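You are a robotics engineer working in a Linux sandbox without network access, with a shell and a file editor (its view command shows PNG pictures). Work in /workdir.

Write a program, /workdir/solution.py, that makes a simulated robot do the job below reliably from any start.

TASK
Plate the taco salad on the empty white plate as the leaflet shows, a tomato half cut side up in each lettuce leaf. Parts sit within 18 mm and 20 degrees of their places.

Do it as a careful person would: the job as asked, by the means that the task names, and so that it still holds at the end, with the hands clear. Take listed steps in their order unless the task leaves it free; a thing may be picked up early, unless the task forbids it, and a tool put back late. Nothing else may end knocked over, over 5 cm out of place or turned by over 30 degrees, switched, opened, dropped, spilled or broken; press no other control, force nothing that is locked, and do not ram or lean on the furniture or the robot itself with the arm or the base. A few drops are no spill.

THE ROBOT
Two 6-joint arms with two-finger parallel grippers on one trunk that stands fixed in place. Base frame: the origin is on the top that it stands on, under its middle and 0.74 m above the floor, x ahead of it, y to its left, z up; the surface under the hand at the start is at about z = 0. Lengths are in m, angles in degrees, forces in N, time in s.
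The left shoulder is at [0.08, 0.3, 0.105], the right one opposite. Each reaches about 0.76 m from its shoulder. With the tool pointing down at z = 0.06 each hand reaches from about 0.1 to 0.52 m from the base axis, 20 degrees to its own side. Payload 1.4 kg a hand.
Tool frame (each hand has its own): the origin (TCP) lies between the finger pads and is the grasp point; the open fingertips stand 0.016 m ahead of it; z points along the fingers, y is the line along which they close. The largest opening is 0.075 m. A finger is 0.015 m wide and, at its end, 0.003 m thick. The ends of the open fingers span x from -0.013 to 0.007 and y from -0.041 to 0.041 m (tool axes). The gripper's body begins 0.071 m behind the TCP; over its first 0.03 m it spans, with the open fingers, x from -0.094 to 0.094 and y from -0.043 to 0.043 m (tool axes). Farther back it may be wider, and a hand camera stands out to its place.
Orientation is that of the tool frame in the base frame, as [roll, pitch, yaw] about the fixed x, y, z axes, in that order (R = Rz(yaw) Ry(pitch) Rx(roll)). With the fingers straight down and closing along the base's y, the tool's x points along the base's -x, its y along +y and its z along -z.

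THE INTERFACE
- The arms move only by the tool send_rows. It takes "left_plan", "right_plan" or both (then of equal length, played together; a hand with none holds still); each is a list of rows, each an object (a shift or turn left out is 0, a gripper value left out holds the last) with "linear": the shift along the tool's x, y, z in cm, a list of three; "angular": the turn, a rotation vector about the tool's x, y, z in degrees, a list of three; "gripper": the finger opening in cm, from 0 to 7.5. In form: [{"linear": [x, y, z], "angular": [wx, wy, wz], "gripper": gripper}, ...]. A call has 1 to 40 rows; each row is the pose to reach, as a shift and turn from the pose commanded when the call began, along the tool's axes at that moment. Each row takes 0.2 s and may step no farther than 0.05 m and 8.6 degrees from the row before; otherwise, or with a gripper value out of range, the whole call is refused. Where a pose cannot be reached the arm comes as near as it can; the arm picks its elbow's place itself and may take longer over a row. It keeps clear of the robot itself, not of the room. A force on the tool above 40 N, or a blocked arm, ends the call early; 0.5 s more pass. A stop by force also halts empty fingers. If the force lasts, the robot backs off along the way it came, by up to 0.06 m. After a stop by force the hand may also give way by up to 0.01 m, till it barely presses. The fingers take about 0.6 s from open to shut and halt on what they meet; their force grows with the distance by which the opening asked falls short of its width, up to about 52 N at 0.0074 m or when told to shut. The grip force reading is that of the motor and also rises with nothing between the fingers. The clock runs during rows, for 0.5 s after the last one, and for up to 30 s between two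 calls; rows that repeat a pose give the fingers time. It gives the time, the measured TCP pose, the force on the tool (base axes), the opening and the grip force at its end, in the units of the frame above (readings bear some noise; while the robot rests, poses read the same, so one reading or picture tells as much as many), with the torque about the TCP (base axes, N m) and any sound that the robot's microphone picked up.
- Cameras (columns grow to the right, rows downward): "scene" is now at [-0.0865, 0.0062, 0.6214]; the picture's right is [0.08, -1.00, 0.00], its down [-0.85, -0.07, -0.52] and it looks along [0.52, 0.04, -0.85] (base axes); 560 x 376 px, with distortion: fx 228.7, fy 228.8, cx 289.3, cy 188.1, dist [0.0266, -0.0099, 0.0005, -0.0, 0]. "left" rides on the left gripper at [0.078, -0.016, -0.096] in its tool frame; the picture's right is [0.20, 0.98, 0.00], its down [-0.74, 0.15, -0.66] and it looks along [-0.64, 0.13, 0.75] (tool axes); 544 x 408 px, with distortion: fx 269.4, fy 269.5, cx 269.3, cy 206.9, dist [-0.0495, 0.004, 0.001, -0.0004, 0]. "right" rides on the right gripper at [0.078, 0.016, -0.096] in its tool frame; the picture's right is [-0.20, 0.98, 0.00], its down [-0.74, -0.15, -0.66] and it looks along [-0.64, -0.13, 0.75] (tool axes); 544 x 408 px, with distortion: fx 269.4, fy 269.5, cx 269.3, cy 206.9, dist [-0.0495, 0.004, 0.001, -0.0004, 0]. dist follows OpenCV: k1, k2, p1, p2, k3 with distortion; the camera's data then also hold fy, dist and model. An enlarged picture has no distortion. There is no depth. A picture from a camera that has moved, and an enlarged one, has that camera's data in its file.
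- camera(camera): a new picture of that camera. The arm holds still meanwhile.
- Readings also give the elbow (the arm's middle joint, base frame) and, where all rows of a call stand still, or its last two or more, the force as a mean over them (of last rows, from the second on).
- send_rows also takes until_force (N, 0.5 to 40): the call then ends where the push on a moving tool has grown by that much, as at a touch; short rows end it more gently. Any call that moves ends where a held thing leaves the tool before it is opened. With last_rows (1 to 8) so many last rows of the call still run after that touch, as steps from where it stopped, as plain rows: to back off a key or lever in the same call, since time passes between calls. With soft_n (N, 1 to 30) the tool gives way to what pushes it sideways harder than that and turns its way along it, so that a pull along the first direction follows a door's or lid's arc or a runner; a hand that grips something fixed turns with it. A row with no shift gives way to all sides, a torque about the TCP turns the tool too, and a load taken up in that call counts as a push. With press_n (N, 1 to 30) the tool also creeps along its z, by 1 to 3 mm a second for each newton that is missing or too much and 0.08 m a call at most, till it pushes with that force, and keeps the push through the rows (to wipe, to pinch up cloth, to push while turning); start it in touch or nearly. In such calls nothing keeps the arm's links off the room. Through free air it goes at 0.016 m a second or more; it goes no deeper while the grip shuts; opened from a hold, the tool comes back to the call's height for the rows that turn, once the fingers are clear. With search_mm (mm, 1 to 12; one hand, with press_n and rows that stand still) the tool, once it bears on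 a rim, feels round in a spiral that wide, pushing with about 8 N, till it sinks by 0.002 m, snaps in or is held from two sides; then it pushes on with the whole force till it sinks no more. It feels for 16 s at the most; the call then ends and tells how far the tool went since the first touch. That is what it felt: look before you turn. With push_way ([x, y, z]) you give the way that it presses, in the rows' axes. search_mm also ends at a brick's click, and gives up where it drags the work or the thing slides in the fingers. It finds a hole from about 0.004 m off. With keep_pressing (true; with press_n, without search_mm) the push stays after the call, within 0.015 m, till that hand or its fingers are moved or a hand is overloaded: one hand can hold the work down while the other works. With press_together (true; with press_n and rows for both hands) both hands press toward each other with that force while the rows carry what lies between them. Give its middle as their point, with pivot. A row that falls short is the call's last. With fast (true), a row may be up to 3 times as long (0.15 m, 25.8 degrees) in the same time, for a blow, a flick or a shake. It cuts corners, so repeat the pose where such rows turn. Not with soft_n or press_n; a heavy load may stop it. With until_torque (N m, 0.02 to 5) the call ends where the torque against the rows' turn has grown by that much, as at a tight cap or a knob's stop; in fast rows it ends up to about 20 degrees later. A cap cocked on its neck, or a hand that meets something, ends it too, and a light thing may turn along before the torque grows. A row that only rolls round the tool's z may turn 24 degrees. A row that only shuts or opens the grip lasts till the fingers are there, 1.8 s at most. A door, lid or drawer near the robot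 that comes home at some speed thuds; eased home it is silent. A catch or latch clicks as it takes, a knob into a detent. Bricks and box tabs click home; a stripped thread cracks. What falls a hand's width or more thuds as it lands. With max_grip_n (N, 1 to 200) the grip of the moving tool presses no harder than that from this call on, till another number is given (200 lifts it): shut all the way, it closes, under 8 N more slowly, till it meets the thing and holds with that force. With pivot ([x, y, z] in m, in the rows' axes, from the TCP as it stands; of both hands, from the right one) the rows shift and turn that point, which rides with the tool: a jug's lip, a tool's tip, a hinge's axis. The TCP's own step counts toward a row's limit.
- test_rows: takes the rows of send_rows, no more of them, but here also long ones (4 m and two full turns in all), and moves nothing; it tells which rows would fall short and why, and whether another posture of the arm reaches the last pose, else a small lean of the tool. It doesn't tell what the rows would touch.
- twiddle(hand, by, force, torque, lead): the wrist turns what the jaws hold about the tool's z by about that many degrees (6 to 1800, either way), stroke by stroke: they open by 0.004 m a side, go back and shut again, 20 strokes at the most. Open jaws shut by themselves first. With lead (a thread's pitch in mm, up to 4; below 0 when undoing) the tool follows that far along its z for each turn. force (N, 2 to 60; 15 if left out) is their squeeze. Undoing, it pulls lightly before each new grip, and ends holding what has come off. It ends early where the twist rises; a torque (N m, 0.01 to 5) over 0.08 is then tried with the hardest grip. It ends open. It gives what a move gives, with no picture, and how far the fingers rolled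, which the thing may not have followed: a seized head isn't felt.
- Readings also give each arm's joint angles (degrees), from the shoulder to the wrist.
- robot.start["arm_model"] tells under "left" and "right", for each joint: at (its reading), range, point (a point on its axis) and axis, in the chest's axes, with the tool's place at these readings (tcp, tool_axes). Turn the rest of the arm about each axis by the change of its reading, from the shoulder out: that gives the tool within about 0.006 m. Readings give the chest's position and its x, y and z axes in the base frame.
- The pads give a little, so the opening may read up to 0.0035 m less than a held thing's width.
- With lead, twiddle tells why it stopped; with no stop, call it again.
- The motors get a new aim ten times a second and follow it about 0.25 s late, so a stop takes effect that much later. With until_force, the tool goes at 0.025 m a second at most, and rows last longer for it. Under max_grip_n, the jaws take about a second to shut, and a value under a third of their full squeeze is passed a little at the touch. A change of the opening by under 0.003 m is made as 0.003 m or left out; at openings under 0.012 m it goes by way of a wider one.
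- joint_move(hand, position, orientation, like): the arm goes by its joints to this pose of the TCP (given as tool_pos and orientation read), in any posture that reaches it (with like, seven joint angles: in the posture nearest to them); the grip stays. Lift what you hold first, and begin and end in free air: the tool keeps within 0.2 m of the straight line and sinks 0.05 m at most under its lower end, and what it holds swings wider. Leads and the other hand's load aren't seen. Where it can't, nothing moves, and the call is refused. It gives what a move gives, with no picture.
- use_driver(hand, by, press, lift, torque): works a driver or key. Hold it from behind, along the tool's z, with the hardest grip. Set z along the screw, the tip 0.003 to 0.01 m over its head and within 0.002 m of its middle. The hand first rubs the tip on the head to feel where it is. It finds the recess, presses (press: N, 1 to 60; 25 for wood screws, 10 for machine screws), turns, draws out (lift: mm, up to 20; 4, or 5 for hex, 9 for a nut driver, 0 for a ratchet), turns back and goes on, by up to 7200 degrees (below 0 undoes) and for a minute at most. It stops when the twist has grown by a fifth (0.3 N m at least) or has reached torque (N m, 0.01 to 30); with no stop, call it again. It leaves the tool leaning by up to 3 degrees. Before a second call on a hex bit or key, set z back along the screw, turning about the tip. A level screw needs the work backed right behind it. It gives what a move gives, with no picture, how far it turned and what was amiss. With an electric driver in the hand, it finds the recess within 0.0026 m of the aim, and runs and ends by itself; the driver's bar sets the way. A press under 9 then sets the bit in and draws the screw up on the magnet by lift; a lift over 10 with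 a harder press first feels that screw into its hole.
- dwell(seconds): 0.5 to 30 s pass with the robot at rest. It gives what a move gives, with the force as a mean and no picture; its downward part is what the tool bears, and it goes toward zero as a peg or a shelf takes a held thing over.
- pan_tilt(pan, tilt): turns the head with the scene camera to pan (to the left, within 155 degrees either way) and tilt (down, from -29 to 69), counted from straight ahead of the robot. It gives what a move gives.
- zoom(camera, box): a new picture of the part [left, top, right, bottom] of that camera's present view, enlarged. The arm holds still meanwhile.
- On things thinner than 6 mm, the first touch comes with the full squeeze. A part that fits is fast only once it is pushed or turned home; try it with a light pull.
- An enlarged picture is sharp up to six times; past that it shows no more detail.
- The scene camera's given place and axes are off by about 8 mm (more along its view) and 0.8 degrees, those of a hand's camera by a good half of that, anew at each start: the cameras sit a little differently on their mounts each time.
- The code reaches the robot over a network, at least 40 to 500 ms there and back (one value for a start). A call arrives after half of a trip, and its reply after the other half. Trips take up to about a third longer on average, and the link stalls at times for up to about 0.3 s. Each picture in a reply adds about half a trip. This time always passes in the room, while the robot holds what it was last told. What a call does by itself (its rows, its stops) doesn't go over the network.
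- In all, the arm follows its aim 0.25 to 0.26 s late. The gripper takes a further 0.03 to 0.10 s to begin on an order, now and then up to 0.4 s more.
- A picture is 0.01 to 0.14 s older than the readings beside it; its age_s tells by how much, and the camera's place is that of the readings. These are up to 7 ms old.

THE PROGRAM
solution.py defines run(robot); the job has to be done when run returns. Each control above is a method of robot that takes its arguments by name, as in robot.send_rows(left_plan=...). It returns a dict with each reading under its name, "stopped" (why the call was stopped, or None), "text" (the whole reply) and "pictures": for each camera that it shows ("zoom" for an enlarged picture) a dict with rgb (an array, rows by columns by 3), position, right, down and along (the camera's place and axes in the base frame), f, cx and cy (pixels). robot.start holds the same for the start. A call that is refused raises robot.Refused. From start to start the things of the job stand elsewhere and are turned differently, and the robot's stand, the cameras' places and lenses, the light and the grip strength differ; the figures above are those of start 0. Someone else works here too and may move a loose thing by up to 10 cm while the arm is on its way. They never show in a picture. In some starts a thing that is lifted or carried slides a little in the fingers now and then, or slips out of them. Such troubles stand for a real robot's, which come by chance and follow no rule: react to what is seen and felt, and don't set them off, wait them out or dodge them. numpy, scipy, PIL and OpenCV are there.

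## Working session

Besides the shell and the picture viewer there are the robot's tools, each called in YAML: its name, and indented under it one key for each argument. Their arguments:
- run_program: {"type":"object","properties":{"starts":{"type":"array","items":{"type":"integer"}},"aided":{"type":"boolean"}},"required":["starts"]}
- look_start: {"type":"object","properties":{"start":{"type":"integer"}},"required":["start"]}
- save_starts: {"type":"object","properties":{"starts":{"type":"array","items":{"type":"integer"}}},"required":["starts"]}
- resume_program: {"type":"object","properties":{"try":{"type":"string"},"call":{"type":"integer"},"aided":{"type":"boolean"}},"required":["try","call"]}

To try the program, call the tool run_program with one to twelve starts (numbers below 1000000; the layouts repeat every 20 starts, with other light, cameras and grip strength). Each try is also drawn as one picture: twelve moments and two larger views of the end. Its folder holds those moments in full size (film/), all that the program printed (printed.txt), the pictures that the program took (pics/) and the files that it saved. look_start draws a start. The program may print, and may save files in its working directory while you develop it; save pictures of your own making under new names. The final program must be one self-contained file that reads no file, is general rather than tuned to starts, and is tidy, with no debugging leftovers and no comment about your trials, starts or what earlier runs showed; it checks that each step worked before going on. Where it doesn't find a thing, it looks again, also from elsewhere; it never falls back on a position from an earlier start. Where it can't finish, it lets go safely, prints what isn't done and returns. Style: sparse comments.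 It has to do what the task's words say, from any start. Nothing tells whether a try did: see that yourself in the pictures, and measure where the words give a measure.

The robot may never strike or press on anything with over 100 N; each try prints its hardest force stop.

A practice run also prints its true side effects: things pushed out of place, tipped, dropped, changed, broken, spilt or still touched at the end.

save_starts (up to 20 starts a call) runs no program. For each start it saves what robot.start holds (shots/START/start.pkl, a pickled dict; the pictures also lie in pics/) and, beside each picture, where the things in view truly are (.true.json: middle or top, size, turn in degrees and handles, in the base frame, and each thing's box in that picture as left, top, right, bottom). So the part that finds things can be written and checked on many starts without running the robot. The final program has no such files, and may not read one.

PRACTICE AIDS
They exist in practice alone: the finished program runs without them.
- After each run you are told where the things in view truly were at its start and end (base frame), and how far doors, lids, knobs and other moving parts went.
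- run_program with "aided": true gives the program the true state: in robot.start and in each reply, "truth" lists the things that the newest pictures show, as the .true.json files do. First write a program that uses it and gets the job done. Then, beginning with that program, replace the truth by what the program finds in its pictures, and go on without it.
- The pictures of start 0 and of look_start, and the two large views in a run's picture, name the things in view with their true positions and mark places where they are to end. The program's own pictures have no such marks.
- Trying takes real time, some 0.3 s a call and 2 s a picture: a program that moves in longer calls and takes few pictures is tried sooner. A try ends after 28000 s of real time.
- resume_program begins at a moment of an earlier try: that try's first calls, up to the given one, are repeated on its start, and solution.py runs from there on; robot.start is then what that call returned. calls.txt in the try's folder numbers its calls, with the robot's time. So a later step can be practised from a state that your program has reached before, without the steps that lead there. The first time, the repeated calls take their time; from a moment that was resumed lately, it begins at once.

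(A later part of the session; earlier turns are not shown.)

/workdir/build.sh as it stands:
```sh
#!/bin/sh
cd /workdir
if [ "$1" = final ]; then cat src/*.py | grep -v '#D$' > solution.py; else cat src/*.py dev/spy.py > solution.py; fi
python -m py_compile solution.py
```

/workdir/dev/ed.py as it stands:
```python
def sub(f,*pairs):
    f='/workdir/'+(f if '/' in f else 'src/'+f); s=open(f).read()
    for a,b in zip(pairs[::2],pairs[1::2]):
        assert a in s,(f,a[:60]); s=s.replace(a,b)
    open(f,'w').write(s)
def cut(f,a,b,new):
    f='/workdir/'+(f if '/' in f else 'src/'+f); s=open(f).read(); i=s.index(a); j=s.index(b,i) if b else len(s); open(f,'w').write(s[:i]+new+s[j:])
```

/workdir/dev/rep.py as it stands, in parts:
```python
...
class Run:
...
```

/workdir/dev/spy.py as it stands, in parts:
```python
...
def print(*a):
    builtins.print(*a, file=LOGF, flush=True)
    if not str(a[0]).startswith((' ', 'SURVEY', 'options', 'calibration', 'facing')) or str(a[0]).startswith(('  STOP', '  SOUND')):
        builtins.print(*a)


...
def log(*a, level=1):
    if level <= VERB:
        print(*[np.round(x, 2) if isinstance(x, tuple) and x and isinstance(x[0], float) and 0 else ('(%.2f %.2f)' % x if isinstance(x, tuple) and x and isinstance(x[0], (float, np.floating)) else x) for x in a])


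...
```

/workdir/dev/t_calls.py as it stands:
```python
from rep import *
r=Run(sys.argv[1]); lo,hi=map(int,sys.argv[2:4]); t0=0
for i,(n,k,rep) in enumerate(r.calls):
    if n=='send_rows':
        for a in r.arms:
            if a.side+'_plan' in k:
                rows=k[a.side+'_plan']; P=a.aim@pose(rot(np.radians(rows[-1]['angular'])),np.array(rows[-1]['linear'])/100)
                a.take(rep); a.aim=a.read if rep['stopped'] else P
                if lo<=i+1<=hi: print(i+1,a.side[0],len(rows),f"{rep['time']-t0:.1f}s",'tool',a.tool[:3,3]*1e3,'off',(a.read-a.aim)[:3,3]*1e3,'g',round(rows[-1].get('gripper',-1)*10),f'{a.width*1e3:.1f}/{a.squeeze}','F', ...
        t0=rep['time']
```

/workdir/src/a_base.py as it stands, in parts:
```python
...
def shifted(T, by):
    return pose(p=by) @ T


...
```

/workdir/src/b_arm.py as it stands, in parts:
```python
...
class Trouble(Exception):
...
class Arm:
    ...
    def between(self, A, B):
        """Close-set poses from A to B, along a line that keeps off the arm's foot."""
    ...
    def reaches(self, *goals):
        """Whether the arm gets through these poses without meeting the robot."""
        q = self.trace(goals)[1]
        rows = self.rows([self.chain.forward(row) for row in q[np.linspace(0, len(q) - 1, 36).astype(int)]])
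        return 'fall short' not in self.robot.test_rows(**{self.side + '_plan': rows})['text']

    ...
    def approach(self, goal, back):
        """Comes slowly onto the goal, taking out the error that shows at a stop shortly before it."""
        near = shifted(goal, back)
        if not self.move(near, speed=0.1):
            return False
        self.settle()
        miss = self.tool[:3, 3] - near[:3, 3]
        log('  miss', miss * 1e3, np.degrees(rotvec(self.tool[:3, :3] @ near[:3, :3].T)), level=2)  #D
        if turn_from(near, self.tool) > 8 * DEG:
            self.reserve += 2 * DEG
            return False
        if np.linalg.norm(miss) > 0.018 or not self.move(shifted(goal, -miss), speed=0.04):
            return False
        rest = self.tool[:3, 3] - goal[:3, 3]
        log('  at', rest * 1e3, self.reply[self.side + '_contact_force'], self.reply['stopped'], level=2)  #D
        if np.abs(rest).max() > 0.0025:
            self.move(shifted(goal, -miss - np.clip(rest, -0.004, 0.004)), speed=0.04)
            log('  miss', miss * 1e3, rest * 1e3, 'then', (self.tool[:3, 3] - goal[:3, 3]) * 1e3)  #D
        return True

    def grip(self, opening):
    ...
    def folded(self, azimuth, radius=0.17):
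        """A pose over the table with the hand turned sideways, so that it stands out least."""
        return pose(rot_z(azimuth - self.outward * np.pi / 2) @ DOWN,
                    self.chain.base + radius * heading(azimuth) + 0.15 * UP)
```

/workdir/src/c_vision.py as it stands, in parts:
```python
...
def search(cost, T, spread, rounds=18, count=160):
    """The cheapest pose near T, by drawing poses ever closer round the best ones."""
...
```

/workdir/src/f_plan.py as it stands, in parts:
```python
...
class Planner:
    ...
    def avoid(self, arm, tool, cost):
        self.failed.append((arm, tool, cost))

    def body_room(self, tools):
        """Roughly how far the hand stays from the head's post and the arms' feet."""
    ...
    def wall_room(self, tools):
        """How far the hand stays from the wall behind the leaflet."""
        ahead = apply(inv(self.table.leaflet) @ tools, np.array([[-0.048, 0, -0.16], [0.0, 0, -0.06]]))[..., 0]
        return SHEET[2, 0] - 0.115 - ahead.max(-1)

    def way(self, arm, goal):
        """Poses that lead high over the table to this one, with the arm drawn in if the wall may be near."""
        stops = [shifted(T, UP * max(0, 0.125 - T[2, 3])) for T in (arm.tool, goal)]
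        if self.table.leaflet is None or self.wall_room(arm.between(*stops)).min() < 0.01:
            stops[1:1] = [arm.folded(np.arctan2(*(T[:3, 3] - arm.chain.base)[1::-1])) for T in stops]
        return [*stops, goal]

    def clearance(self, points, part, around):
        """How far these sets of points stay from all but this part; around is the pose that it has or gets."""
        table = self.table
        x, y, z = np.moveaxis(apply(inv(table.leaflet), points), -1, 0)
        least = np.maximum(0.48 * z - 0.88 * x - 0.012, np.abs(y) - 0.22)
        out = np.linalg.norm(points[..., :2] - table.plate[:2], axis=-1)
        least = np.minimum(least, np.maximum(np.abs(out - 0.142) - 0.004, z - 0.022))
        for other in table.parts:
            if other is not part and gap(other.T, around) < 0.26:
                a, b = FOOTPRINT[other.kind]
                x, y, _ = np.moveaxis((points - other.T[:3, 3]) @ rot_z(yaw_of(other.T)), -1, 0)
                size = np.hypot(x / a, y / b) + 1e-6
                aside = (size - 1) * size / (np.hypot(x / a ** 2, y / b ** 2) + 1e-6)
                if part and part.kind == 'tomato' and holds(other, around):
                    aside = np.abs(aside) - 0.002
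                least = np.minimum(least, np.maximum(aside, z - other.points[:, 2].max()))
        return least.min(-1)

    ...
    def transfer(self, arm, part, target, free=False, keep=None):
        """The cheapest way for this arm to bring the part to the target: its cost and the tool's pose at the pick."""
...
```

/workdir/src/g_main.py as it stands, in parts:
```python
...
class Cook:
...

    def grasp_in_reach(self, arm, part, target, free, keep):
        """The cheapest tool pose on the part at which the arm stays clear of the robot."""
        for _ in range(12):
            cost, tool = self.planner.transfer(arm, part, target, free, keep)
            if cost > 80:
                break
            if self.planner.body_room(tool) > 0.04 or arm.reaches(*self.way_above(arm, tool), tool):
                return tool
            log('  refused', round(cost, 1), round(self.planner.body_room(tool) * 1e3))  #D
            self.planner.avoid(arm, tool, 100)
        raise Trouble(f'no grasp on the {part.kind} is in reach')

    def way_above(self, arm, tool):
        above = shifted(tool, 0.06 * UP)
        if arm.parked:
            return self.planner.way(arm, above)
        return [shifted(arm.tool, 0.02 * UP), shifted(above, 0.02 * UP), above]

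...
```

View /workdir/runs/046_start34/film.png

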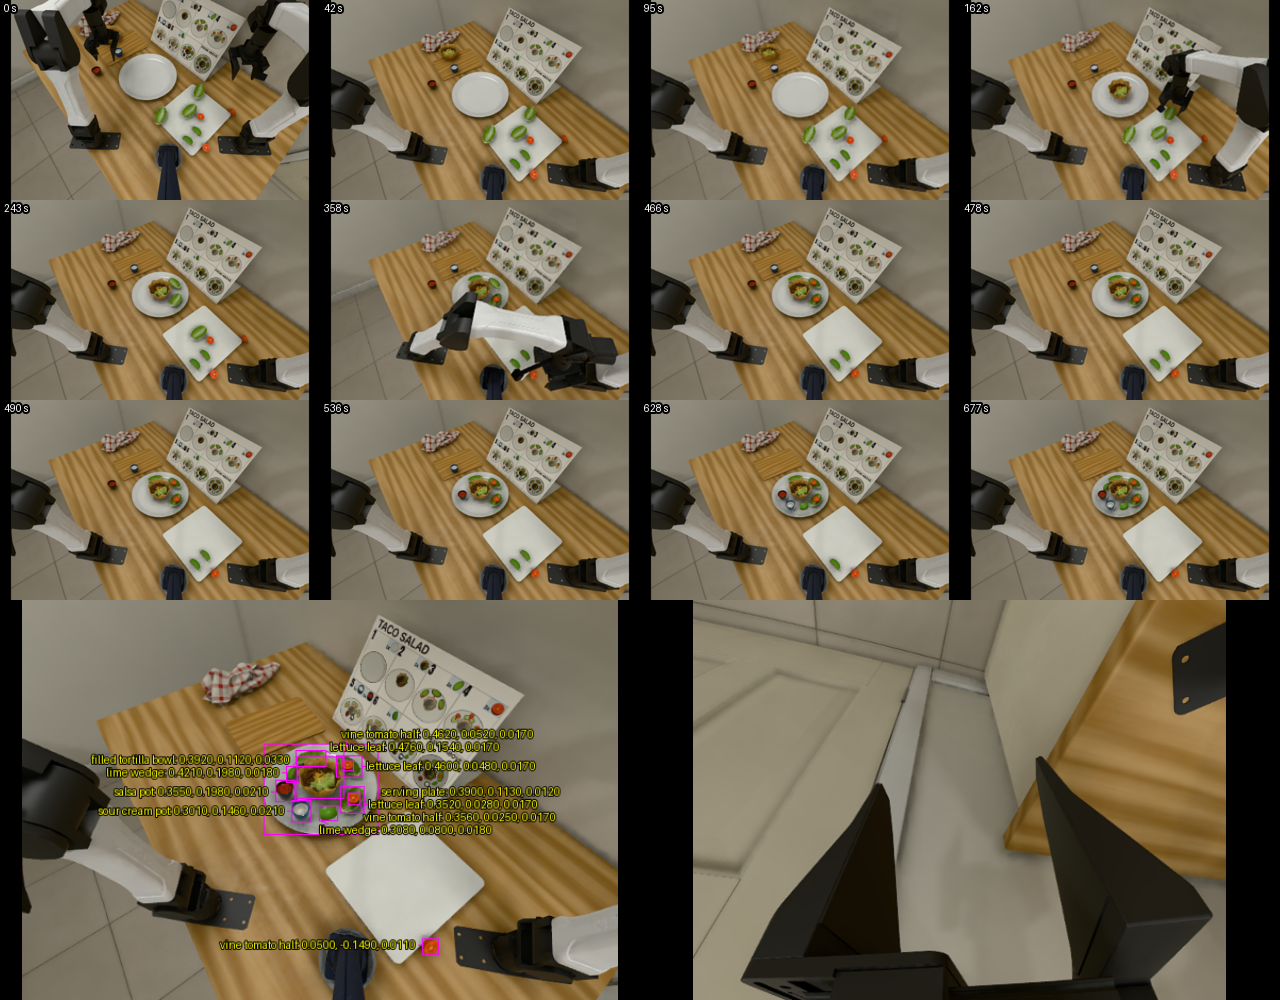

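```bash
cd /workdir; cat dev/probes/selfc.py | head -40; cd dev; python t_calls.py 046_start34 184 215 | cut -c1-150; sed -n 184,186p ../runs/046_start34/calls.txt; python - <<'E'
from rep import *
r=Run('046_start34')
n=0
for i,(name,k,rep) in enumerate(r.calls):
    if name=='test_rows' and n<3:
        n+=1; print(i+1,{a:b for a,b in rep.items() if a not in('pictures','truth')})
print([ (p[0],(p[1][:3,3]*1e3).round()) for p in r.parts[6][2] if p[0]=='tomato'])
E
```

```text
import re
def run(robot):
    arms = [Arm(robot, s) for s in ('left', 'right')]
    rng = np.random.default_rng(1)
    def at(arm, az, r, z, roll):
        return pose(rot_z(az + roll) @ DOWN, arm.chain.base + r * heading(np.array(az)) + z * UP)
    def park(arm):
        s = np.sign(arm.chain.base[1]); az = arm.chain.azimuth(arm.tool)
        ok = arm.move(at(arm, az, .17, .15, -s * np.pi / 2), at(arm, s * 110 * DEG, .17, .15, -s * np.pi / 2), at(arm, s * 110 * DEG, .28, .16, -s * np.pi / 2), speed=.22)
        print('park', arm.side, ok, arm.reply['stopped'], arm.reply[arm.side + '_contact_force'])
    def unpark(arm):
        s = np.sign(arm.chain.base[1])
        ok = arm.move(at(arm, s * 110 * DEG, .17, .15, -s * np.pi / 2), at(arm, -s * .5, .17, .15, -s * np.pi / 2), at(arm, -s * .6, .3, .15, 0), speed=.22)
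        print('unpark', arm.side, ok, arm.reply['stopped'])
    for a in arms: park(a)
    robot.pan_tilt(pan=8, tilt=54); robot.camera(camera='scene')
    data = []
    for arm, count in ((arms[1], 700), (arms[0], 350)):
        unpark(arm); n = 0
        while n < count:
            p = np.array([rng.uniform(-.02, .28), rng.uniform(-.42, .12) if arm.side == 'right' else rng.uniform(-.3, .1), rng.uniform(.02, .11)])
            d = p - arm.chain.base; az = np.arctan2(d[1], d[0])
            lean = rng.normal(0, .25, 3) * [1, 1, 0]
            T = pose(rot(lean) @ rot_z(az + rng.uniform(-2, 2)) @ DOWN, p)
            if arm.slack(T)[1] < 0 or np.hypot(*d[:2]) < .09 or np.hypot(*p[:2]) < .06: continue
            up = shifted(T, UP * (.13 - p[2]))
            path = arm.leaned(np.concatenate([arm.between(arm.aim, up)[2::3], arm.between(up, T)[11::12]]))
            steps = inv(arm.aim) @ path
            rows = [{'linear': (S[:3, 3] * 100).tolist(), 'angular': np.degrees(rotvec(S[:3, :3])).tolist()} for S in steps]
            try: text = robot.test_rows(**{arm.side + '_plan': rows})['text']
            except robot.Refused as e: text = 'REF ' + str(e)
            data.append((arm.side, path, text)); n += 1
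        park(arm)
    pickle.dump(data, open('self.pkl', 'wb'))
189 l 32 12.0s tool [  37.9 -143.8   86.3] off [ 0.5 -0.7  5.1] g -10 75.2/0.1 F [0.1, -0.5, 0.7] 
201 l 8 6.8s tool [  33.5 -157.7   89.2] off [-0.9 -0.9  2.4] g -10 75.2/0.0 F [0.2, -0.9, 0.8] 
206 l 6 4.2s tool [  40.8 -142.8   66.7] off [-0.5  0.6  0.2] g 53 51.2/0.1 F [-0.3, 1.1, -0.6] 
207 l 4 2.1s tool [  40.5 -148.8   50.8] off [ 0.9 -0.8  3.6] g -10 51.2/0.0 F [0.3, 0.8, 0.0] 
209 l 5 3.7s tool [  37.7 -150.3   37.1] off [ 0.5  1.3 13.1] g -10 53.6/2.4 F [-1.9, 3.8, 1.7] 
210 l 3 1.9s tool [  37.  -151.2   36.9] off [-0.5  2.6 16.9] g -10 51.2/0.2 F [0.2, 1.3, 5.1] 
211 l 1 4.4s tool [  38.3 -157.5   32.7] off [ 0.9 -3.7 12.8] g 0 14.4/5.7 F [0.2, 0.1, 4.0] 
212 l 1 1.1s tool [  36.8 -156.9   31.2] off [-0.5 -3.1 11.4] g 23 23.6/0.0 F [0.7, 0.1, 2.2] 
213 l 6 2.0s tool [  38.5 -150.3   77.3] off [-0.6  0.2 -3. ] g -10 23.6/0.0 F [-0.6, 0.2, -0.9] 
214 l 33 7.3s tool [-33.2 562.3 150.1] off [ 2.5 -0.8  0.1] g 75 74.8/0.1 F [1.1, -2.6, -0.9] 
184 342.4 s zoom
185 343.5 s test_rows
186 343.8 s test_rows
185 {'stopped': None, 'left hand would fall short': "row 19, 20, 21, 22, 23, 24, 25, 26, 27, 28, 29, 30, 31, 32, 33, 34, 35, 36 (row 19: the arm would meet the robot's body; short by 0.196 m and 7.0 degrees; no clear posture reaches the last pose from here)"}
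186 {'stopped': None, 'left hand would fall short': 'row 18, 19, 20, 21, 22, 23, 24, 25, 26, 27, 28, 29, 30, 31, 32, 33, 34, 35, 36 (row 18: joint 6 at its end (1 is at the shoulder); short by 0.044 m and 129.0 degrees; no clear posture reaches the last pose from here)'}
187 {'stopped': None, 'left hand would fall short': "row 19, 20, 21, 22, 23, 24, 25, 26, 27, 28, 29, 30, 31, 32, 33, 34, 35, 36 (row 19: the arm would meet the robot's body; short by 0.196 m and 9.0 degrees; no clear posture reaches the last pose from here)"}
[('tomato', array([354.,  23.,  17.])), ('tomato', array([  48., -148.,   10.])), ('tomato', array([ 196., -278.,   10.]))]
```

```bash
cd /workdir/dev; python - <<'E'
from rep import *
import re
for run in ('046_start34','044_start14'):
    r=Run(run); out=[]
    for i,(name,k,rep) in enumerate(r.calls):
        if name=='test_rows' and i<260:
            t=[v for a,v in rep.items() if 'fall short' in a]
            m=re.search(r'\(row (\d+): (.*?); short by ([\d.]+) m and ([\d.]+)',t[0]) if t else None
            out.append(f"{i+1}{list(k)[0][0]} "+(f"{m[1]}:{m[2][:30].replace('the arm would meet','meet')} {float(m[3])*1e3:.0f}/{float(m[4]):.0f}" if m else 'OK'))
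    print(run,' | '.join(out))
E
grep -n -A12 "refused" ../runs/044_start14/log.txt | sed -e 's/  */ /g' -e 's/\[ /[/g' | cut -c1-130 | head -24
grep -h "^  miss" ../runs/04[46]_*/log.txt ../runs/03*/log.txt | python -c "
import sys,re,numpy as np
a=np.array([[float(x) for x in re.findall(r'-?\d+\.\d*',l)] for l in sys.stdin if 'then' in l]); print(len(a)); r=np.abs(a[:,3:6]).max(1); print(np.sort(r)[-25:]); print(a[r>5.5].round(1).tolist())"
```

```text
046_start34 185l 19:meet the robot's 196/7 | 186l 18:joint 6 at its end (1 is at th 44/129 | 187l 19:meet the robot's 196/9 | 188l OK | 192l 34:meet the robot's 7/0 | 193l 36:meet the robot's 5/0 | 194l 31:meet the robot's 8/0 | 195l 30:meet the robot's 6/0 | 196l 30:meet the robot's 9/0 | 197l 32:meet the robot's 3/0 | 198l 30:meet the robot's 6/0 | 199l 18:meet the robot's 1/9 | 200l OK | 204l 32:meet the robot's 6/0 | 205l OK | 220r 18:joint 4 at its end (1 is at th 47/148 | 221r 18:joint 4 at its end (1 is at th 48/148 | 222r 18:joint 4 at its end (1 is at th 48/148 | 223r 18:joint 4 at its end (1 is at th 47/148 | 224r 18:joint 4 at its end (1 is at th 48/148 | 225r 18:joint 4 at its end (1 is at th 47/148 | 226r 18:joint 4 at its end (1 is at th 48/148 | 227r 18:joint 4 at its end (1 is at th 48/148 | 228r 18:joint 4 at its end (1 is at th 48/148 | 229r 18:joint 4 at its end (1 is at th 48/148 | 230r 18:joint 4 at its end (1 is at th 47/148 | 231r 18:joint 4 at its end (1 is at th 48/148 | 236r OK | 241r OK
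044_start14 147l 17:joint 6 at its end (1 is at th 42/123 | 155l 19:meet the robot's 185/5 | 156l 19:meet the robot's 157/8 | 157l 35:meet the robot's 6/0 | 158l 31:meet the robot's 7/0 | 159l 18:joint 6 at its end (1 is at th 44/133 | 170r 31:meet the robot's 7/0 | 171r OK | 174r OK | 194r OK | 198r OK
55: refused 0.4 14
56: refused 0.6 11
57: refused 1.7 11
58: refused 4.1 23
59-the hand did not get above the tomato; looking again
60-SURVEY 166 11 worst bowl 0.48 bow2/5 lea1/3 lea2/3 lea3/4 tom2/2
61-options [(4.4, 0, 'r', False), (5.8, 0, 'r', False)]
62- hover tomato True (0.08 1.00) shift [5.1 -5.9 2.9] z 3.4 tilt 16 | err [0.8 -3.7 1.8] yaw 83 ttilt 17 z 0.01
63: refused 1.1 34
64- hover tomato True (0.14 1.00) shift [1.2 4.2 -1.3] z 1.6 tilt 27 | err [-3.1 6.4 0.5] yaw -84 ttilt 17 z 0.01
65- shut True 0.0278 5.6 tilt 17 opening 53 elbow 145
66- in hand 0.92 [-0.4 -0.3 -0.1] [-0.1 0.5 0. ] 0.0278 | err [-4.4 1.3 -2.1] yaw -83 ttilt 4 z 0.05
67- rim [80, 80] 88 [-0.5 1.1 1.5]
68- set down 1.0 tilt 10 lean 14 off [0. 0. -0.] elbow 53
69- rim [90, 90] 91 [0.5 -0.2 -0.1]
70- put (0.11 1.00) [-0.8 -4.3 0.8] yaw -22 tilt 0 | err [-3.9 1.5 1.1] yaw -78 ttilt 0 z 0.017
71-SURVEY 193 11 worst bowl 0.44 bow2/4 lea4/4 lea2/2 lea3/4 tom1/4 tom2/2
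72-options [(11.2, 68, 'r', True), (18.8, 68, 'r', False)]
73- hover tomato True (0.12 1.00) shift [-1.8 -2.4 0.4] z 1.6 tilt 35 | err [-7.4 0.3 0.8] yaw 12 ttilt 38 z 0.01
74- shut True 0.0273 6.8 tilt 6 opening 53 elbow 145
75- in hand 0.32 [0.5 -1. 0.4] [-0.2 0.2 -0.2] 0.0273 | err [-5.8 0.3 3.9] yaw 15 ttilt 18 z 0.046
51
[3.4 3.4 3.5 3.5 3.7 3.7 3.7 3.7 3.7 3.8 3.8 4.2 4.6 4.9 5.  5.1 5.2 5.5
 5.7 6.2 6.5 7.1 7.3 9.3 9.6]
[[0.7, -0.2, 3.6, 0.9, 1.4, 9.6, 0.3, 1.1, 9.2], [-0.7, -0.8, 3.5, -1.7, 0.7, 6.5, -1.7, 0.5, 6.4], [-4.4, 3.4, -3.2, 3.9, -2.9, 7.3, 3.1, -2.6, 7.1], [-0.5, 0.1, -1.2, -0.6, -3.2, 6.2, -0.9, -2.9, 5.7], [-1.4, 1.4, -2.0, 0.8, -1.2, 7.1, -0.0, 0.4, 1.3], [0.8, -0.9, 3.7, -0.3, 2.1, 9.3, -1.0, 1.2, 9.1], [2.1, -2.9, 11.0, 0.4, -5.7, 5.4, -2.1, -0.7, -4.6]]grep: ../runs/03*/log.txt: No such file or directory
```

```bash
cd /workdir; python - <<'E'
import sys; sys.path.insert(0,'dev')
from ed import *
cut('f_plan.py', "    def way(self, arm, goal):", "    def clearance(", '''    def way(self, arm, goal):
        """Poses that lead high over the table and round the post to this one, drawn in if the wall may be near."""
        stops = [shifted(T, UP * max(0, 0.125 - T[2, 3])) for T in (arm.tool, goal)]
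        if self.table.leaflet is None or self.wall_room(arm.between(*stops)).min() < 0.01:
            bearings = [np.arctan2(*(T[:3, 3] - arm.chain.base)[1::-1]) for T in stops]
            stops[1:1] = [arm.folded(arm.outward * max(arm.outward * bearing, -1.0)) for bearing in bearings]
        for i in range(len(stops) - 1, 0, -1):
            leg = arm.between(stops[i - 1], stops[i])
            room = self.body_room(leg)
            if room.min() < min(0.02, room[0] - 0.004, room[-1] - 0.004) and abs(leg[room.argmin(), 1, 3]) < 0.2:
                stops.insert(i, shifted(leg[room.argmin()], [0.04 - room.min(), 0, 0]))
        return [*stops, goal]

''')
cut('g_main.py', "    def grasp_in_reach(", "    def way_above(", '''    def grasp_in_reach(self, arm, part, target, free, keep):
        """The cheapest tool pose on the part at which the arm stays clear of the robot."""
        planner = self.planner
        for _ in range(5):
            cost, tool = planner.transfer(arm, part, target, free, keep)
            if cost > 80:
                planner.failed = [(which, T, min(weight, 10)) for which, T, weight in planner.failed]
                break
            if planner.body_room(tool) > 0.04 or arm.reaches(*self.way_above(arm, tool), tool):
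                return tool
            log('  refused', round(cost, 1), round(self.planner.body_room(tool) * 1e3))  #D
            planner.avoid(arm, tool, 100)
        raise Trouble(f'no grasp on the {part.kind} is in reach')

''')
sub('b_arm.py', """'then', (self.tool[:3, 3] - goal[:3, 3]) * 1e3)  #D
        return True
""", """'then', (self.tool[:3, 3] - goal[:3, 3]) * 1e3)  #D
        return self.tool[2, 3] < goal[2, 3] + 0.008
""")
E
./build.sh
```

```text
(no output)
```

run_program:
  starts: [34,12,7,1,10,2]
  aided: true

```text
start 34: the program ran to its end; ended at 740 s after 437 calls; force stops 0; side effects: none; picture: runs/064_start34/film.png
truly, at the start (base frame, m): serving plate middle [0.39, 0.113, 0.012], turned -138.0 degrees; filled tortilla bowl middle [0.66, 0.354, 0.034], turned -158.0 degrees; salsa pot middle [0.406, 0.377, 0.015], turned 48.0 degrees; sour cream pot middle [0.537, 0.289, 0.022], turned -126.0 degrees; lettuce leaf middle [0.169, 0.037, 0.018], turned 164.0 degrees; vine tomato half middle [0.044, -0.144, 0.01], turned -50.0 degrees; lettuce leaf middle [0.194, -0.087, 0.018], turned 135.0 degrees; vine tomato half middle [0.201, -0.277, 0.01], turned -179.0 degrees; lettuce leaf middle [0.296, -0.136, 0.018], turned -23.0 degrees; vine tomato half middle [0.17, -0.134, 0.015], turned -135.0 degrees; lime wedge middle [0.11, -0.117, 0.019], turned -135.0 degrees; lime wedge middle [0.072, -0.078, 0.019], turned -129.0 degrees; prep board middle [0.606, 0.291, 0.004], turned -142.0 degrees; prep board middle [0.18, -0.103, 0.004], turned -135.0 degrees; plating leaflet middle [0.584, -0.093, 0.133], turned -135.0 degrees; checked tea towel middle [0.78, 0.472, 0.024], its own corners [[0.769, 0.411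, 0.001], [0.706, 0.57, 0.001], [0.679, 0.478, 0.001], [0.956, 0.386, 0.001]], 17% lying open
truly, at the end (base frame, m): serving plate middle [0.319, 0.167, 0.012], turned -138.0 degrees; filled tortilla bowl middle [0.314, 0.166, 0.033], turned -136.0 degrees; salsa pot middle [0.288, 0.252, 0.021], turned 53.0 degrees; sour cream pot middle [0.232, 0.2, 0.021], turned -165.0 degrees; lettuce leaf middle [0.393, 0.096, 0.017], turned -131.0 degrees; vine tomato half middle [0.395, 0.096, 0.017], turned 34.0 degrees; lettuce leaf middle [0.281, 0.082, 0.017], turned -23.0 degrees; vine tomato half middle [0.407, 0.204, 0.017], turned 74.0 degrees; lettuce leaf middle [0.407, 0.206, 0.017], turned -67.0 degrees; vine tomato half middle [0.28, 0.085, 0.017], turned 82.0 degrees; lime wedge middle [0.234, 0.134, 0.018], turned 113.0 degrees; lime wedge middle [0.349, 0.253, 0.018], turned -17.0 degrees
  STOP 105 stopped in row 1 (left hand): the held thing left the tool; the commanded pose is now the measured one
  STOP 136 stopped in row 1 (right hand): the held thing left the tool; the commanded pose is now the measured one
  STOP 166 stopped in row 1 (left hand): the held thing left the tool; the commanded pose is now the measured one
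no grasp on the tomato is in reach; looking again
  STOP 307 stopped in row 1 (left hand): the held thing left the tool; the commanded pose is now the measured one
  STOP 392 stopped in row 1 (left hand): the held thing left the tool; the commanded pose is now the measured one
The taco salad is plated.
FINAL tries {('tomato', 0): 1.4} cpu 46
SCORE bow5/-1 lea12/4 lea5/0 lea3/0 tom13 tom4 tom4 sou2 sal2 lim1/3 lim2/3

start 12: the program ran to its end; ended at 900 s after 529 calls; force stops 0; side effects: none; picture: runs/064_start12/film.png
truly, at the start (base frame, m): serving plate middle [0.344, 0.01, 0.012], turned -92.0 degrees; filled tortilla bowl middle [0.493, 0.336, 0.033], turned 88.0 degrees; salsa pot middle [0.311, 0.32, 0.022], turned -52.0 degrees; sour cream pot middle [0.302, 0.226, 0.022], turned 43.0 degrees; lettuce leaf middle [0.24, -0.22, 0.018], turned 163.0 degrees; vine tomato half middle [0.476, -0.385, 0.015], turned 121.0 degrees; lettuce leaf middle [0.35, -0.24, 0.018], turned -91.0 degrees; vine tomato half middle [0.405, -0.42, 0.01], turned 15.0 degrees; lettuce leaf middle [0.46, -0.207, 0.018], turned 126.0 degrees; vine tomato half middle [0.336, -0.417, 0.011], turned 8.0 degrees; lime wedge middle [0.311, -0.355, 0.019], turned -90.0 degrees; lime wedge middle [0.256, -0.355, 0.019], turned -84.0 degrees; prep board middle [0.354, 0.281, 0.004], turned -92.0 degrees; prep board middle [0.35, -0.295, 0.004], turned -90.0 degrees; checked tea towel middle [0.367, 0.535, 0.024], its own corners [[0.404, 0.484, 0.001], [0.246, 0.552, 0.001], [0.293, 0.468, 0.001], [0.553, 0.599, 0.001]], 17% lying open; plating leaflet middle [0.625, 0.0, 0.133], turned -90.0 degrees
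truly, at the end (base frame, m): serving plate middle [0.344, 0.01, 0.012], turned -92.0 degrees; filled tortilla bowl middle [0.348, 0.011, 0.033], turned -89.0 degrees; salsa pot middle [0.258, 0.047, 0.021], turned -94.0 degrees; sour cream pot middle [0.264, -0.029, 0.021], turned 176.0 degrees; lettuce leaf middle [0.379, 0.098, 0.017], turned -25.0 degrees; vine tomato half middle [0.383, -0.071, 0.017], turned 69.0 degrees; lettuce leaf middle [0.439, 0.015, 0.017], turned -90.0 degrees; vine tomato half middle [0.375, 0.102, 0.017], turned 111.0 degrees; lettuce leaf middle [0.379, -0.072, 0.017], turned 24.0 degrees; vine tomato half middle [0.439, 0.015, 0.017], turned 107.0 degrees; lime wedge middle [0.304, 0.092, 0.018], turned 27.0 degrees; lime wedge middle [0.308, -0.074, 0.018], turned 159.0 degrees; checked tea towel middle [0.367, 0.535, 0.024], its own corners [[0.404, 0.484, 0.001], [0.246, 0.552, 0.001], [0.293, 0.468, 0.001], [0.553, 0.599, 0.001]], 17% lying open
the fingers missed the bowl; looking again
  STOP 150 stopped in row 1 (right hand): the held thing left the tool; the commanded pose is now the measured one
  STOP 180 stopped in row 1 (right hand): the held thing left the tool; the commanded pose is now the measured one
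  STOP 211 stopped in row 1 (right hand): the held thing left the tool; the commanded pose is now the measured one
  STOP 271 stopped in row 1 (right hand): the held thing left the tool; the commanded pose is now the measured one
no grasp on the tomato is in reach; looking again
no grasp on the tomato is in reach; looking again
the tomato is not where it was; looking again
  STOP 459 stopped in row 1 (right hand): the held thing left the tool; the commanded pose is now the measured one
  STOP 487 stopped in row 1 (right hand): the held thing left the tool; the commanded pose is now the measured one
  STOP 513 stopped in row 1 (left hand): the held thing left the tool; the commanded pose is now the measured one
The taco salad is plated.
FINAL tries {('bowl', None): 2.2, ('tomato', 0): 1.8, ('tomato', 68): 3.4} cpu 59
SCORE bow4/1 lea6/0 lea4/-3 lea3/2 tom6 tom8 tom6 sou4 sal3 lim2/2 lim3/4

start 7: the program ran to its end; ended at 902 s after 448 calls; force stops 0; side effects: none; picture: runs/064_start7/film.png
truly, at the start (base frame, m): serving plate middle [0.341, 0.055, 0.012], turned -85.0 degrees; filled tortilla bowl middle [0.444, 0.404, 0.034], turned 55.0 degrees; salsa pot middle [0.171, 0.352, 0.015], turned -179.0 degrees; sour cream pot middle [0.246, 0.298, 0.022], turned 31.0 degrees; lettuce leaf middle [0.201, -0.167, 0.014], turned 138.0 degrees; vine tomato half middle [0.488, -0.364, 0.008], turned 77.0 degrees; lettuce leaf middle [0.312, -0.183, 0.018], turned 140.0 degrees; vine tomato half middle [0.378, -0.326, 0.015], turned 93.0 degrees; lettuce leaf middle [0.474, -0.245, 0.018], turned -156.0 degrees; vine tomato half middle [0.367, -0.273, 0.015], turned -90.0 degrees; lime wedge middle [0.313, -0.303, 0.019], turned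 -90.0 degrees; lime wedge middle [0.258, -0.303, 0.019], turned -84.0 degrees; prep board middle [0.36, 0.329, 0.004], turned -91.0 degrees; prep board middle [0.351, -0.243, 0.004], turned -90.0 degrees; checked tea towel middle [0.367, 0.585, 0.024], its own corners [[0.404, 0.534, 0.001], [0.246, 0.602, 0.001], [0.293, 0.518, 0.001], [0.553, 0.649, 0.001]], 17% lying open; plating leaflet middle [0.627, 0.04, 0.133], turned -93.0 degrees
truly, at the end (base frame, m): serving plate middle [0.341, 0.055, 0.012], turned -85.0 degrees; filled tortilla bowl middle [0.34, 0.057, 0.033], turned -88.0 degrees; salsa pot middle [0.258, 0.09, 0.021], turned -36.0 degrees; sour cream pot middle [0.261, 0.019, 0.021], turned 175.0 degrees; lettuce leaf middle [0.384, -0.027, 0.017], turned 24.0 degrees; vine tomato half middle [0.373, 0.151, 0.017], turned 114.0 degrees; lettuce leaf middle [0.379, 0.147, 0.017], turned -23.0 degrees; vine tomato half middle [0.438, 0.061, 0.017], turned 136.0 degrees; lettuce leaf middle [0.435, 0.063, 0.017], turned -89.0 degrees; vine tomato half middle [0.387, -0.025, 0.017], turned -53.0 degrees; lime wedge middle [0.302, 0.138, 0.018], turned 28.0 degrees; lime wedge middle [0.299, -0.022, 0.018], turned 155.0 degrees; checked tea towel middle [0.367, 0.585, 0.024], its own corners [[0.404, 0.534, 0.001], [0.246, 0.602, 0.001], [0.293, 0.518, 0.001], [0.553, 0.649, 0.001]], 17% lying open
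the fingers missed the leaf; looking again
  STOP 114 stopped in row 4 (right hand): the held thing left the tool; the commanded pose is now the measured one
  STOP 140 stopped in row 1 (right hand): the held thing left the tool; the commanded pose is now the measured one
  STOP 169 stopped in row 1 (right hand): the held thing left the tool; the commanded pose is now the measured one
  STOP 227 stopped in row 1 (right hand): the held thing left the tool; the commanded pose is now the measured one
  STOP 403 stopped in row 1 (right hand): the held thing left the tool; the commanded pose is now the measured one
The taco salad is plated.
FINAL tries {('leaf', -68): 2.0} cpu 44
SCORE bow2/2 lea9/1 lea9/-1 lea9/2 tom8 tom12 tom13 sou3 sal2 lim1/3 lim7/0

start 1: the program ran to its end; ended at 703 s after 453 calls; force stops 0; side effects: none; picture: runs/064_start1/film.png
truly, at the start (base frame, m): serving plate middle [0.36, 0.0, 0.012], turned -90.0 degrees; filled tortilla bowl middle [0.417, 0.368, 0.034], turned -163.0 degrees; salsa pot middle [0.209, 0.302, 0.02], turned -145.0 degrees; sour cream pot middle [0.304, 0.259, 0.022], turned 75.0 degrees; lettuce leaf middle [0.2, -0.22, 0.014], turned -49.0 degrees; vine tomato half middle [0.459, -0.405, 0.015], turned 155.0 degrees; lettuce leaf middle [0.35, -0.24, 0.018], turned -91.0 degrees; vine tomato half middle [0.398, -0.381, 0.015], turned -166.0 degrees; lettuce leaf middle [0.487, -0.32, 0.015], turned -81.0 degrees; vine tomato half middle [0.365, -0.325, 0.015], turned -90.0 degrees; lime wedge middle [0.311, -0.355, 0.019], turned -90.0 degrees; lime wedge middle [0.256, -0.355, 0.019], turned -84.0 degrees; prep board middle [0.349, 0.278, 0.004], turned -88.0 degrees; prep board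 middle [0.35, -0.295, 0.004], turned -90.0 degrees; checked tea towel middle [0.367, 0.535, 0.024], its own corners [[0.404, 0.484, 0.001], [0.246, 0.552, 0.001], [0.293, 0.468, 0.001], [0.553, 0.599, 0.001]], 17% lying open; plating leaflet middle [0.629, -0.004, 0.133], turned -92.0 degrees
truly, at the end (base frame, m): serving plate middle [0.36, 0.0, 0.012], turned -90.0 degrees; filled tortilla bowl middle [0.363, 0.001, 0.033], turned -92.0 degrees; salsa pot middle [0.275, 0.034, 0.021], turned 116.0 degrees; sour cream pot middle [0.277, -0.042, 0.021], turned -111.0 degrees; lettuce leaf middle [0.393, 0.093, 0.017], turned -25.0 degrees; vine tomato half middle [0.396, 0.093, 0.017], turned 165.0 degrees; lettuce leaf middle [0.396, -0.089, 0.017], turned -160.0 degrees; vine tomato half middle [0.46, 0.003, 0.017], turned -165.0 degrees; lettuce leaf middle [0.457, 0.003, 0.017], turned -89.0 degrees; vine tomato half middle [0.397, -0.091, 0.017], turned 127.0 degrees; lime wedge middle [0.323, 0.082, 0.018], turned 24.0 degrees; lime wedge middle [0.322, -0.084, 0.018], turned 159.0 degrees; checked tea towel middle [0.367, 0.535, 0.024], its own corners [[0.404, 0.484, 0.001], [0.246, 0.552, 0.001], [0.293, 0.468, 0.001], [0.553, 0.599, 0.001]], 17% lying open
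  STOP 53 stopped in row 5 (left hand): the held thing left the tool; the commanded pose is now the measured one
  STOP 116 stopped in row 1 (right hand): the held thing left the tool; the commanded pose is now the measured one
The taco salad is plated.
FINAL tries {} cpu 43
SCORE bow3/-2 lea7/1 lea9/-3 lea5/-2 tom9 tom9 tom7 sou5 sal4 lim2/-1 lim2/4

start 10: the program ran to its end; ended at 1082 s after 542 calls; force stops 0; side effects: taco lime0 broken; picture: runs/064_start10/film.png
truly, at the start (base frame, m): serving plate middle [0.36, 0.1, 0.012], turned -90.0 degrees; filled tortilla bowl middle [0.399, 0.455, 0.034], turned 82.0 degrees; salsa pot middle [0.279, 0.343, 0.022], turned 16.0 degrees; sour cream pot middle [0.203, 0.326, 0.015], turned 33.0 degrees; lettuce leaf middle [0.267, -0.14, 0.018], turned -86.0 degrees; vine tomato half middle [0.489, -0.311, 0.008], turned -54.0 degrees; lettuce leaf middle [0.35, -0.14, 0.018], turned -91.0 degrees; vine tomato half middle [0.398, -0.218, 0.015], turned 89.0 degrees; lettuce leaf middle [0.435, -0.114, 0.018], turned -99.0 degrees; vine tomato half middle [0.352, -0.321, 0.01], turned -108.0 degrees; lime wedge middle [0.311, -0.255, 0.019], turned -90.0 degrees; lime wedge middle [0.172, -0.078, 0.012], turned 29.0 degrees; prep board middle [0.353, 0.396, 0.004], turned -79.0 degrees; prep board middle [0.35, -0.195, 0.004], turned -90.0 degrees; plating leaflet middle [0.625, 0.1, 0.133], turned -90.0 degrees; checked tea towel middle [0.367, 0.635, 0.024], its own corners [[0.404, 0.584, 0.001], [0.246, 0.652, 0.001], [0.293, 0.568, 0.001], [0.553, 0.699, 0.001]], 17% lying open
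truly, at the end (base frame, m): serving plate middle [0.36, 0.1, 0.012], turned -90.0 degrees; filled tortilla bowl middle [0.364, 0.104, 0.033], turned -90.0 degrees; salsa pot middle [0.273, 0.142, 0.021], turned -28.0 degrees; sour cream pot middle [0.279, 0.062, 0.021], turned -42.0 degrees; lettuce leaf middle [0.457, 0.095, 0.017], turned 87.0 degrees; vine tomato half middle [0.401, 0.188, 0.017], turned -111.0 degrees; lettuce leaf middle [0.4, 0.188, 0.017], turned -23.0 degrees; vine tomato half middle [0.394, 0.015, 0.017], turned 107.0 degrees; lettuce leaf middle [0.395, 0.018, 0.017], turned -158.0 degrees; vine tomato half middle [0.46, 0.093, 0.017], turned 11.0 degrees; lime wedge middle [0.326, 0.186, 0.018], turned 32.0 degrees; lime wedge middle [0.323, 0.018, 0.018], turned 147.0 degrees; checked tea towel middle [0.367, 0.635, 0.024], its own corners [[0.404, 0.584, 0.001], [0.246, 0.652, 0.001], [0.293, 0.568, 0.001], [0.553, 0.699, 0.001]], 17% lying open; prep board middle [0.353, 0.396, 0.004], turned -79.0 degrees
  STOP 61 stopped in row 4 (left hand): the held thing left the tool; the commanded pose is now the measured one
there is no way to set the bowl down; looking again
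there is no way to set the bowl down; looking again
  STOP 111 stopped in row 11 (left hand): the held thing left the tool; the commanded pose is now the measured one
  STOP 112 stopped in row 3 (left hand): the held thing left the tool; the commanded pose is now the measured one
  STOP 121 stopped in row 3 (left hand): the held thing left the tool; the commanded pose is now the measured one
there is no way to set the bowl down; looking again
  STOP 139 stopped in row 1 (left hand): the held thing left the tool; the commanded pose is now the measured one
  STOP 170 stopped in row 1 (right hand): the held thing left the tool; the commanded pose is now the measured one
  STOP 202 stopped in row 1 (left hand): the held thing left the tool; the commanded pose is now the measured one
  STOP 260 stopped in row 1 (left hand): the held thing left the tool; the commanded pose is now the measured one
  STOP 290 stopped in row 1 (right hand): the held thing left the tool; the commanded pose is now the measured one
  STOP 320 stopped in row 1 (right hand): the held thing left the tool; the commanded pose is now the measured one
  STOP 349 stopped in row 1 (right hand): the held thing left the tool; the commanded pose is now the measured one
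  STOP 495 stopped in row 1 (right hand): the held thing left the tool; the commanded pose is now the measured one
  STOP 497 stopped in row 1 (right hand): the held thing left the tool; the commanded pose is now the measured one
  STOP 525 stopped in row 1 (left hand): the held thing left the tool; the commanded pose is now the measured one
The taco salad is plated.
FINAL tries {('bowl', None): 4.0} cpu 52
SCORE bow6/0 lea8/-3 lea7/-1 lea3/0 tom11 tom8 tom1 sou2 sal6 lim6/7 lim2/-8

start 2: the program ran to its end; ended at 757 s after 622 calls; force stops 0; side effects: none; picture: runs/064_start2/film.png
truly, at the start (base frame, m): serving plate middle [0.322, 0.01, 0.012], turned -89.0 degrees; filled tortilla bowl middle [0.476, 0.364, 0.034], turned 172.0 degrees; salsa pot middle [0.255, 0.32, 0.022], turned 162.0 degrees; sour cream pot middle [0.263, 0.237, 0.022], turned -111.0 degrees; lettuce leaf middle [0.267, -0.24, 0.018], turned -86.0 degrees; vine tomato half middle [0.459, -0.42, 0.01], turned -119.0 degrees; lettuce leaf middle [0.35, -0.24, 0.018], turned -91.0 degrees; vine tomato half middle [0.405, -0.375, 0.015], turned -90.0 degrees; lettuce leaf middle [0.455, -0.235, 0.018], turned 31.0 degrees; vine tomato half middle [0.467, -0.338, 0.015], turned 28.0 degrees; lime wedge middle [0.173, -0.238, 0.012], turned 116.0 degrees; lime wedge middle [0.256, -0.355, 0.019], turned -84.0 degrees; prep board middle [0.377, 0.291, 0.004], turned -87.0 degrees; prep board middle [0.35, -0.295, 0.004], turned -90.0 degrees; checked tea towel middle [0.367, 0.535, 0.024], its own corners [[0.404, 0.484, 0.001], [0.246, 0.552, 0.001], [0.293, 0.468, 0.001], [0.553, 0.599, 0.001]], 17% lying open; plating leaflet middle [0.628, 0.004, 0.133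], turned -90.0 degrees
truly, at the end (base frame, m): serving plate middle [0.322, 0.01, 0.012], turned -89.0 degrees; filled tortilla bowl middle [0.476, 0.364, 0.034], turned 172.0 degrees; salsa pot middle [0.237, 0.044, 0.021], turned -5.0 degrees; sour cream pot middle [0.236, -0.029, 0.021], turned -127.0 degrees; lettuce leaf middle [0.414, 0.006, 0.017], turned -93.0 degrees; vine tomato half middle [0.364, 0.091, 0.014], turned 120.0 degrees; lettuce leaf middle [0.35, -0.24, 0.018], turned -91.0 degrees; vine tomato half middle [0.415, 0.0, 0.017], turned -20.0 degrees; lettuce leaf middle [0.353, -0.077, 0.017], turned 21.0 degrees; vine tomato half middle [0.347, -0.08, 0.017], turned -49.0 degrees; lime wedge middle [0.173, -0.238, 0.012], turned 116.0 degrees; lime wedge middle [0.289, 0.097, 0.018], turned 21.0 degrees; checked tea towel middle [0.367, 0.535, 0.024], its own corners [[0.404, 0.484, 0.001], [0.246, 0.552, 0.001], [0.293, 0.468, 0.001], [0.553, 0.599, 0.001]], 17% lying open
the bowl is not where it was; looking again
the bowl is not where it was; looking again
the bowl is not where it was; looking again
the bowl is not where it was; looking again
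the bowl is not where it was; looking again
the bowl is not where it was; looking again
no grasp on the leaf is in reach; looking again
no grasp on the leaf is in reach; looking again
no grasp on the leaf is in reach; looking again
no grasp on the leaf is in reach; looking again
no grasp on the leaf is in reach; looking again
no grasp on the leaf is in reach; looking again
no grasp on the leaf is in reach; looking again
no grasp on the leaf is in reach; looking again
no grasp on the leaf is in reach; looking again
no grasp on the leaf is in reach; looking again
no grasp on the leaf is in reach; looking again
no grasp on the leaf is in reach; looking again
no grasp on the leaf is in reach; looking again
  STOP 411 stopped in row 1 (right hand): the held thing left the tool; the commanded pose is now the measured one
no grasp on the lime is in reach; looking again
no grasp on the lime is in reach; looking again
no grasp on the lime is in reach; looking again
no grasp on the lime is in reach; looking again
no grasp on the lime is in reach; looking again
no grasp on the lime is in reach; looking again
no grasp on the lime is in reach; looking again
no grasp on the lime is in reach; looking again
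no grasp on the lime is in reach; looking again
no grasp on the lime is in reach; looking again
no grasp on the lime is in reach; looking again
no grasp on the lime is in reach; looking again
no grasp on the lime is in reach; looking again
Not done: bowl, leaf at 68 degrees, lime at -115 degrees
FINAL tries {('bowl', None): 6.4, ('leaf', 68): 5.2, ('tomato', 68): 2.2, ('lime', -115): 5.2} cpu 99
SCORE bow386/-98 lea4/-3 lea106/-71 lea4/-1 tom10 tom9 tom11 sou3 sal4 lim7/-4 lim170/-134
```

```bash
cd /workdir; head -14 runs/064_start2/log.txt | sed -e 's/  */ /g' -e 's/\[ /[/g' | cut -c1-170; grep -B3 -m2 "no grasp" runs/064_start2/log.txt | cut -c1-150; cd dev; python t_views.py 064_start2 hover bowl
```

```text
calibration [(array([0.3, -0.4, 0.4, -0.6, 0.4, -0.9]), array([-1.5, -1.4, 1. ])), (array([-1.4, 0.4, 0.2, 1. , -1.2, 1.8]), array([-1.8, 0.8, 3. ]))] 5.980299246015309
facing 0.00019741662795145611 -1.2 plate [322.4 12.4 0. ]
SURVEY 42 11 worst leaf 0.85 
options [(3.2, None, 'l', False), (1001.8, None, 'r', False)]
 hover bowl False (1.37 0.97) shift [0. 0. 0.] z 3.1 tilt 20 | err [-157.2 -583.3 5.3] yaw -16 ttilt 0 z 0.034
the bowl is not where it was; looking again
SURVEY 58 11 worst tomato 0.95 
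options [(5.8, None, 'l', False), (1001.8, None, 'r', False)]
 hover bowl False (1.51 0.97) shift [0. 0. 0.] z 3.3 tilt 19 | err [-156.8 -583.9 5.4] yaw -23 ttilt 0 z 0.034
the bowl is not where it was; looking again
SURVEY 73 11 worst bowl 0.86 
options [(6.2, None, 'l', False), (8.2, None, 'r', True)]
 hover bowl False (1.51 1.00) shift [0. 0. 0.] z 3.2 tilt 19 | err [-156.7 -584.2 5.3] yaw -22 ttilt 0 z 0.034
the bowl is not where it was; looking again
  put (0.61 1.00) [0.1 1.6 2.5] yaw -1 tilt 0 | err [-1.5  4.1  2. ] yaw 2 ttilt 0 z 0.017
SURVEY 259 11  worst bowl 0.85 lea1/6 lea2/4
options [(1002.5, 68, 'l', False), (1002.5, 68, 'r', False)]
no grasp on the leaf is in reach; looking again
SURVEY 265 11  worst bowl 0.89 lea1/6 lea2/5
options [(1002.5, 68, 'l', False), (1002.5, 68, 'r', False)]
no grasp on the leaf is in reach; looking again
```

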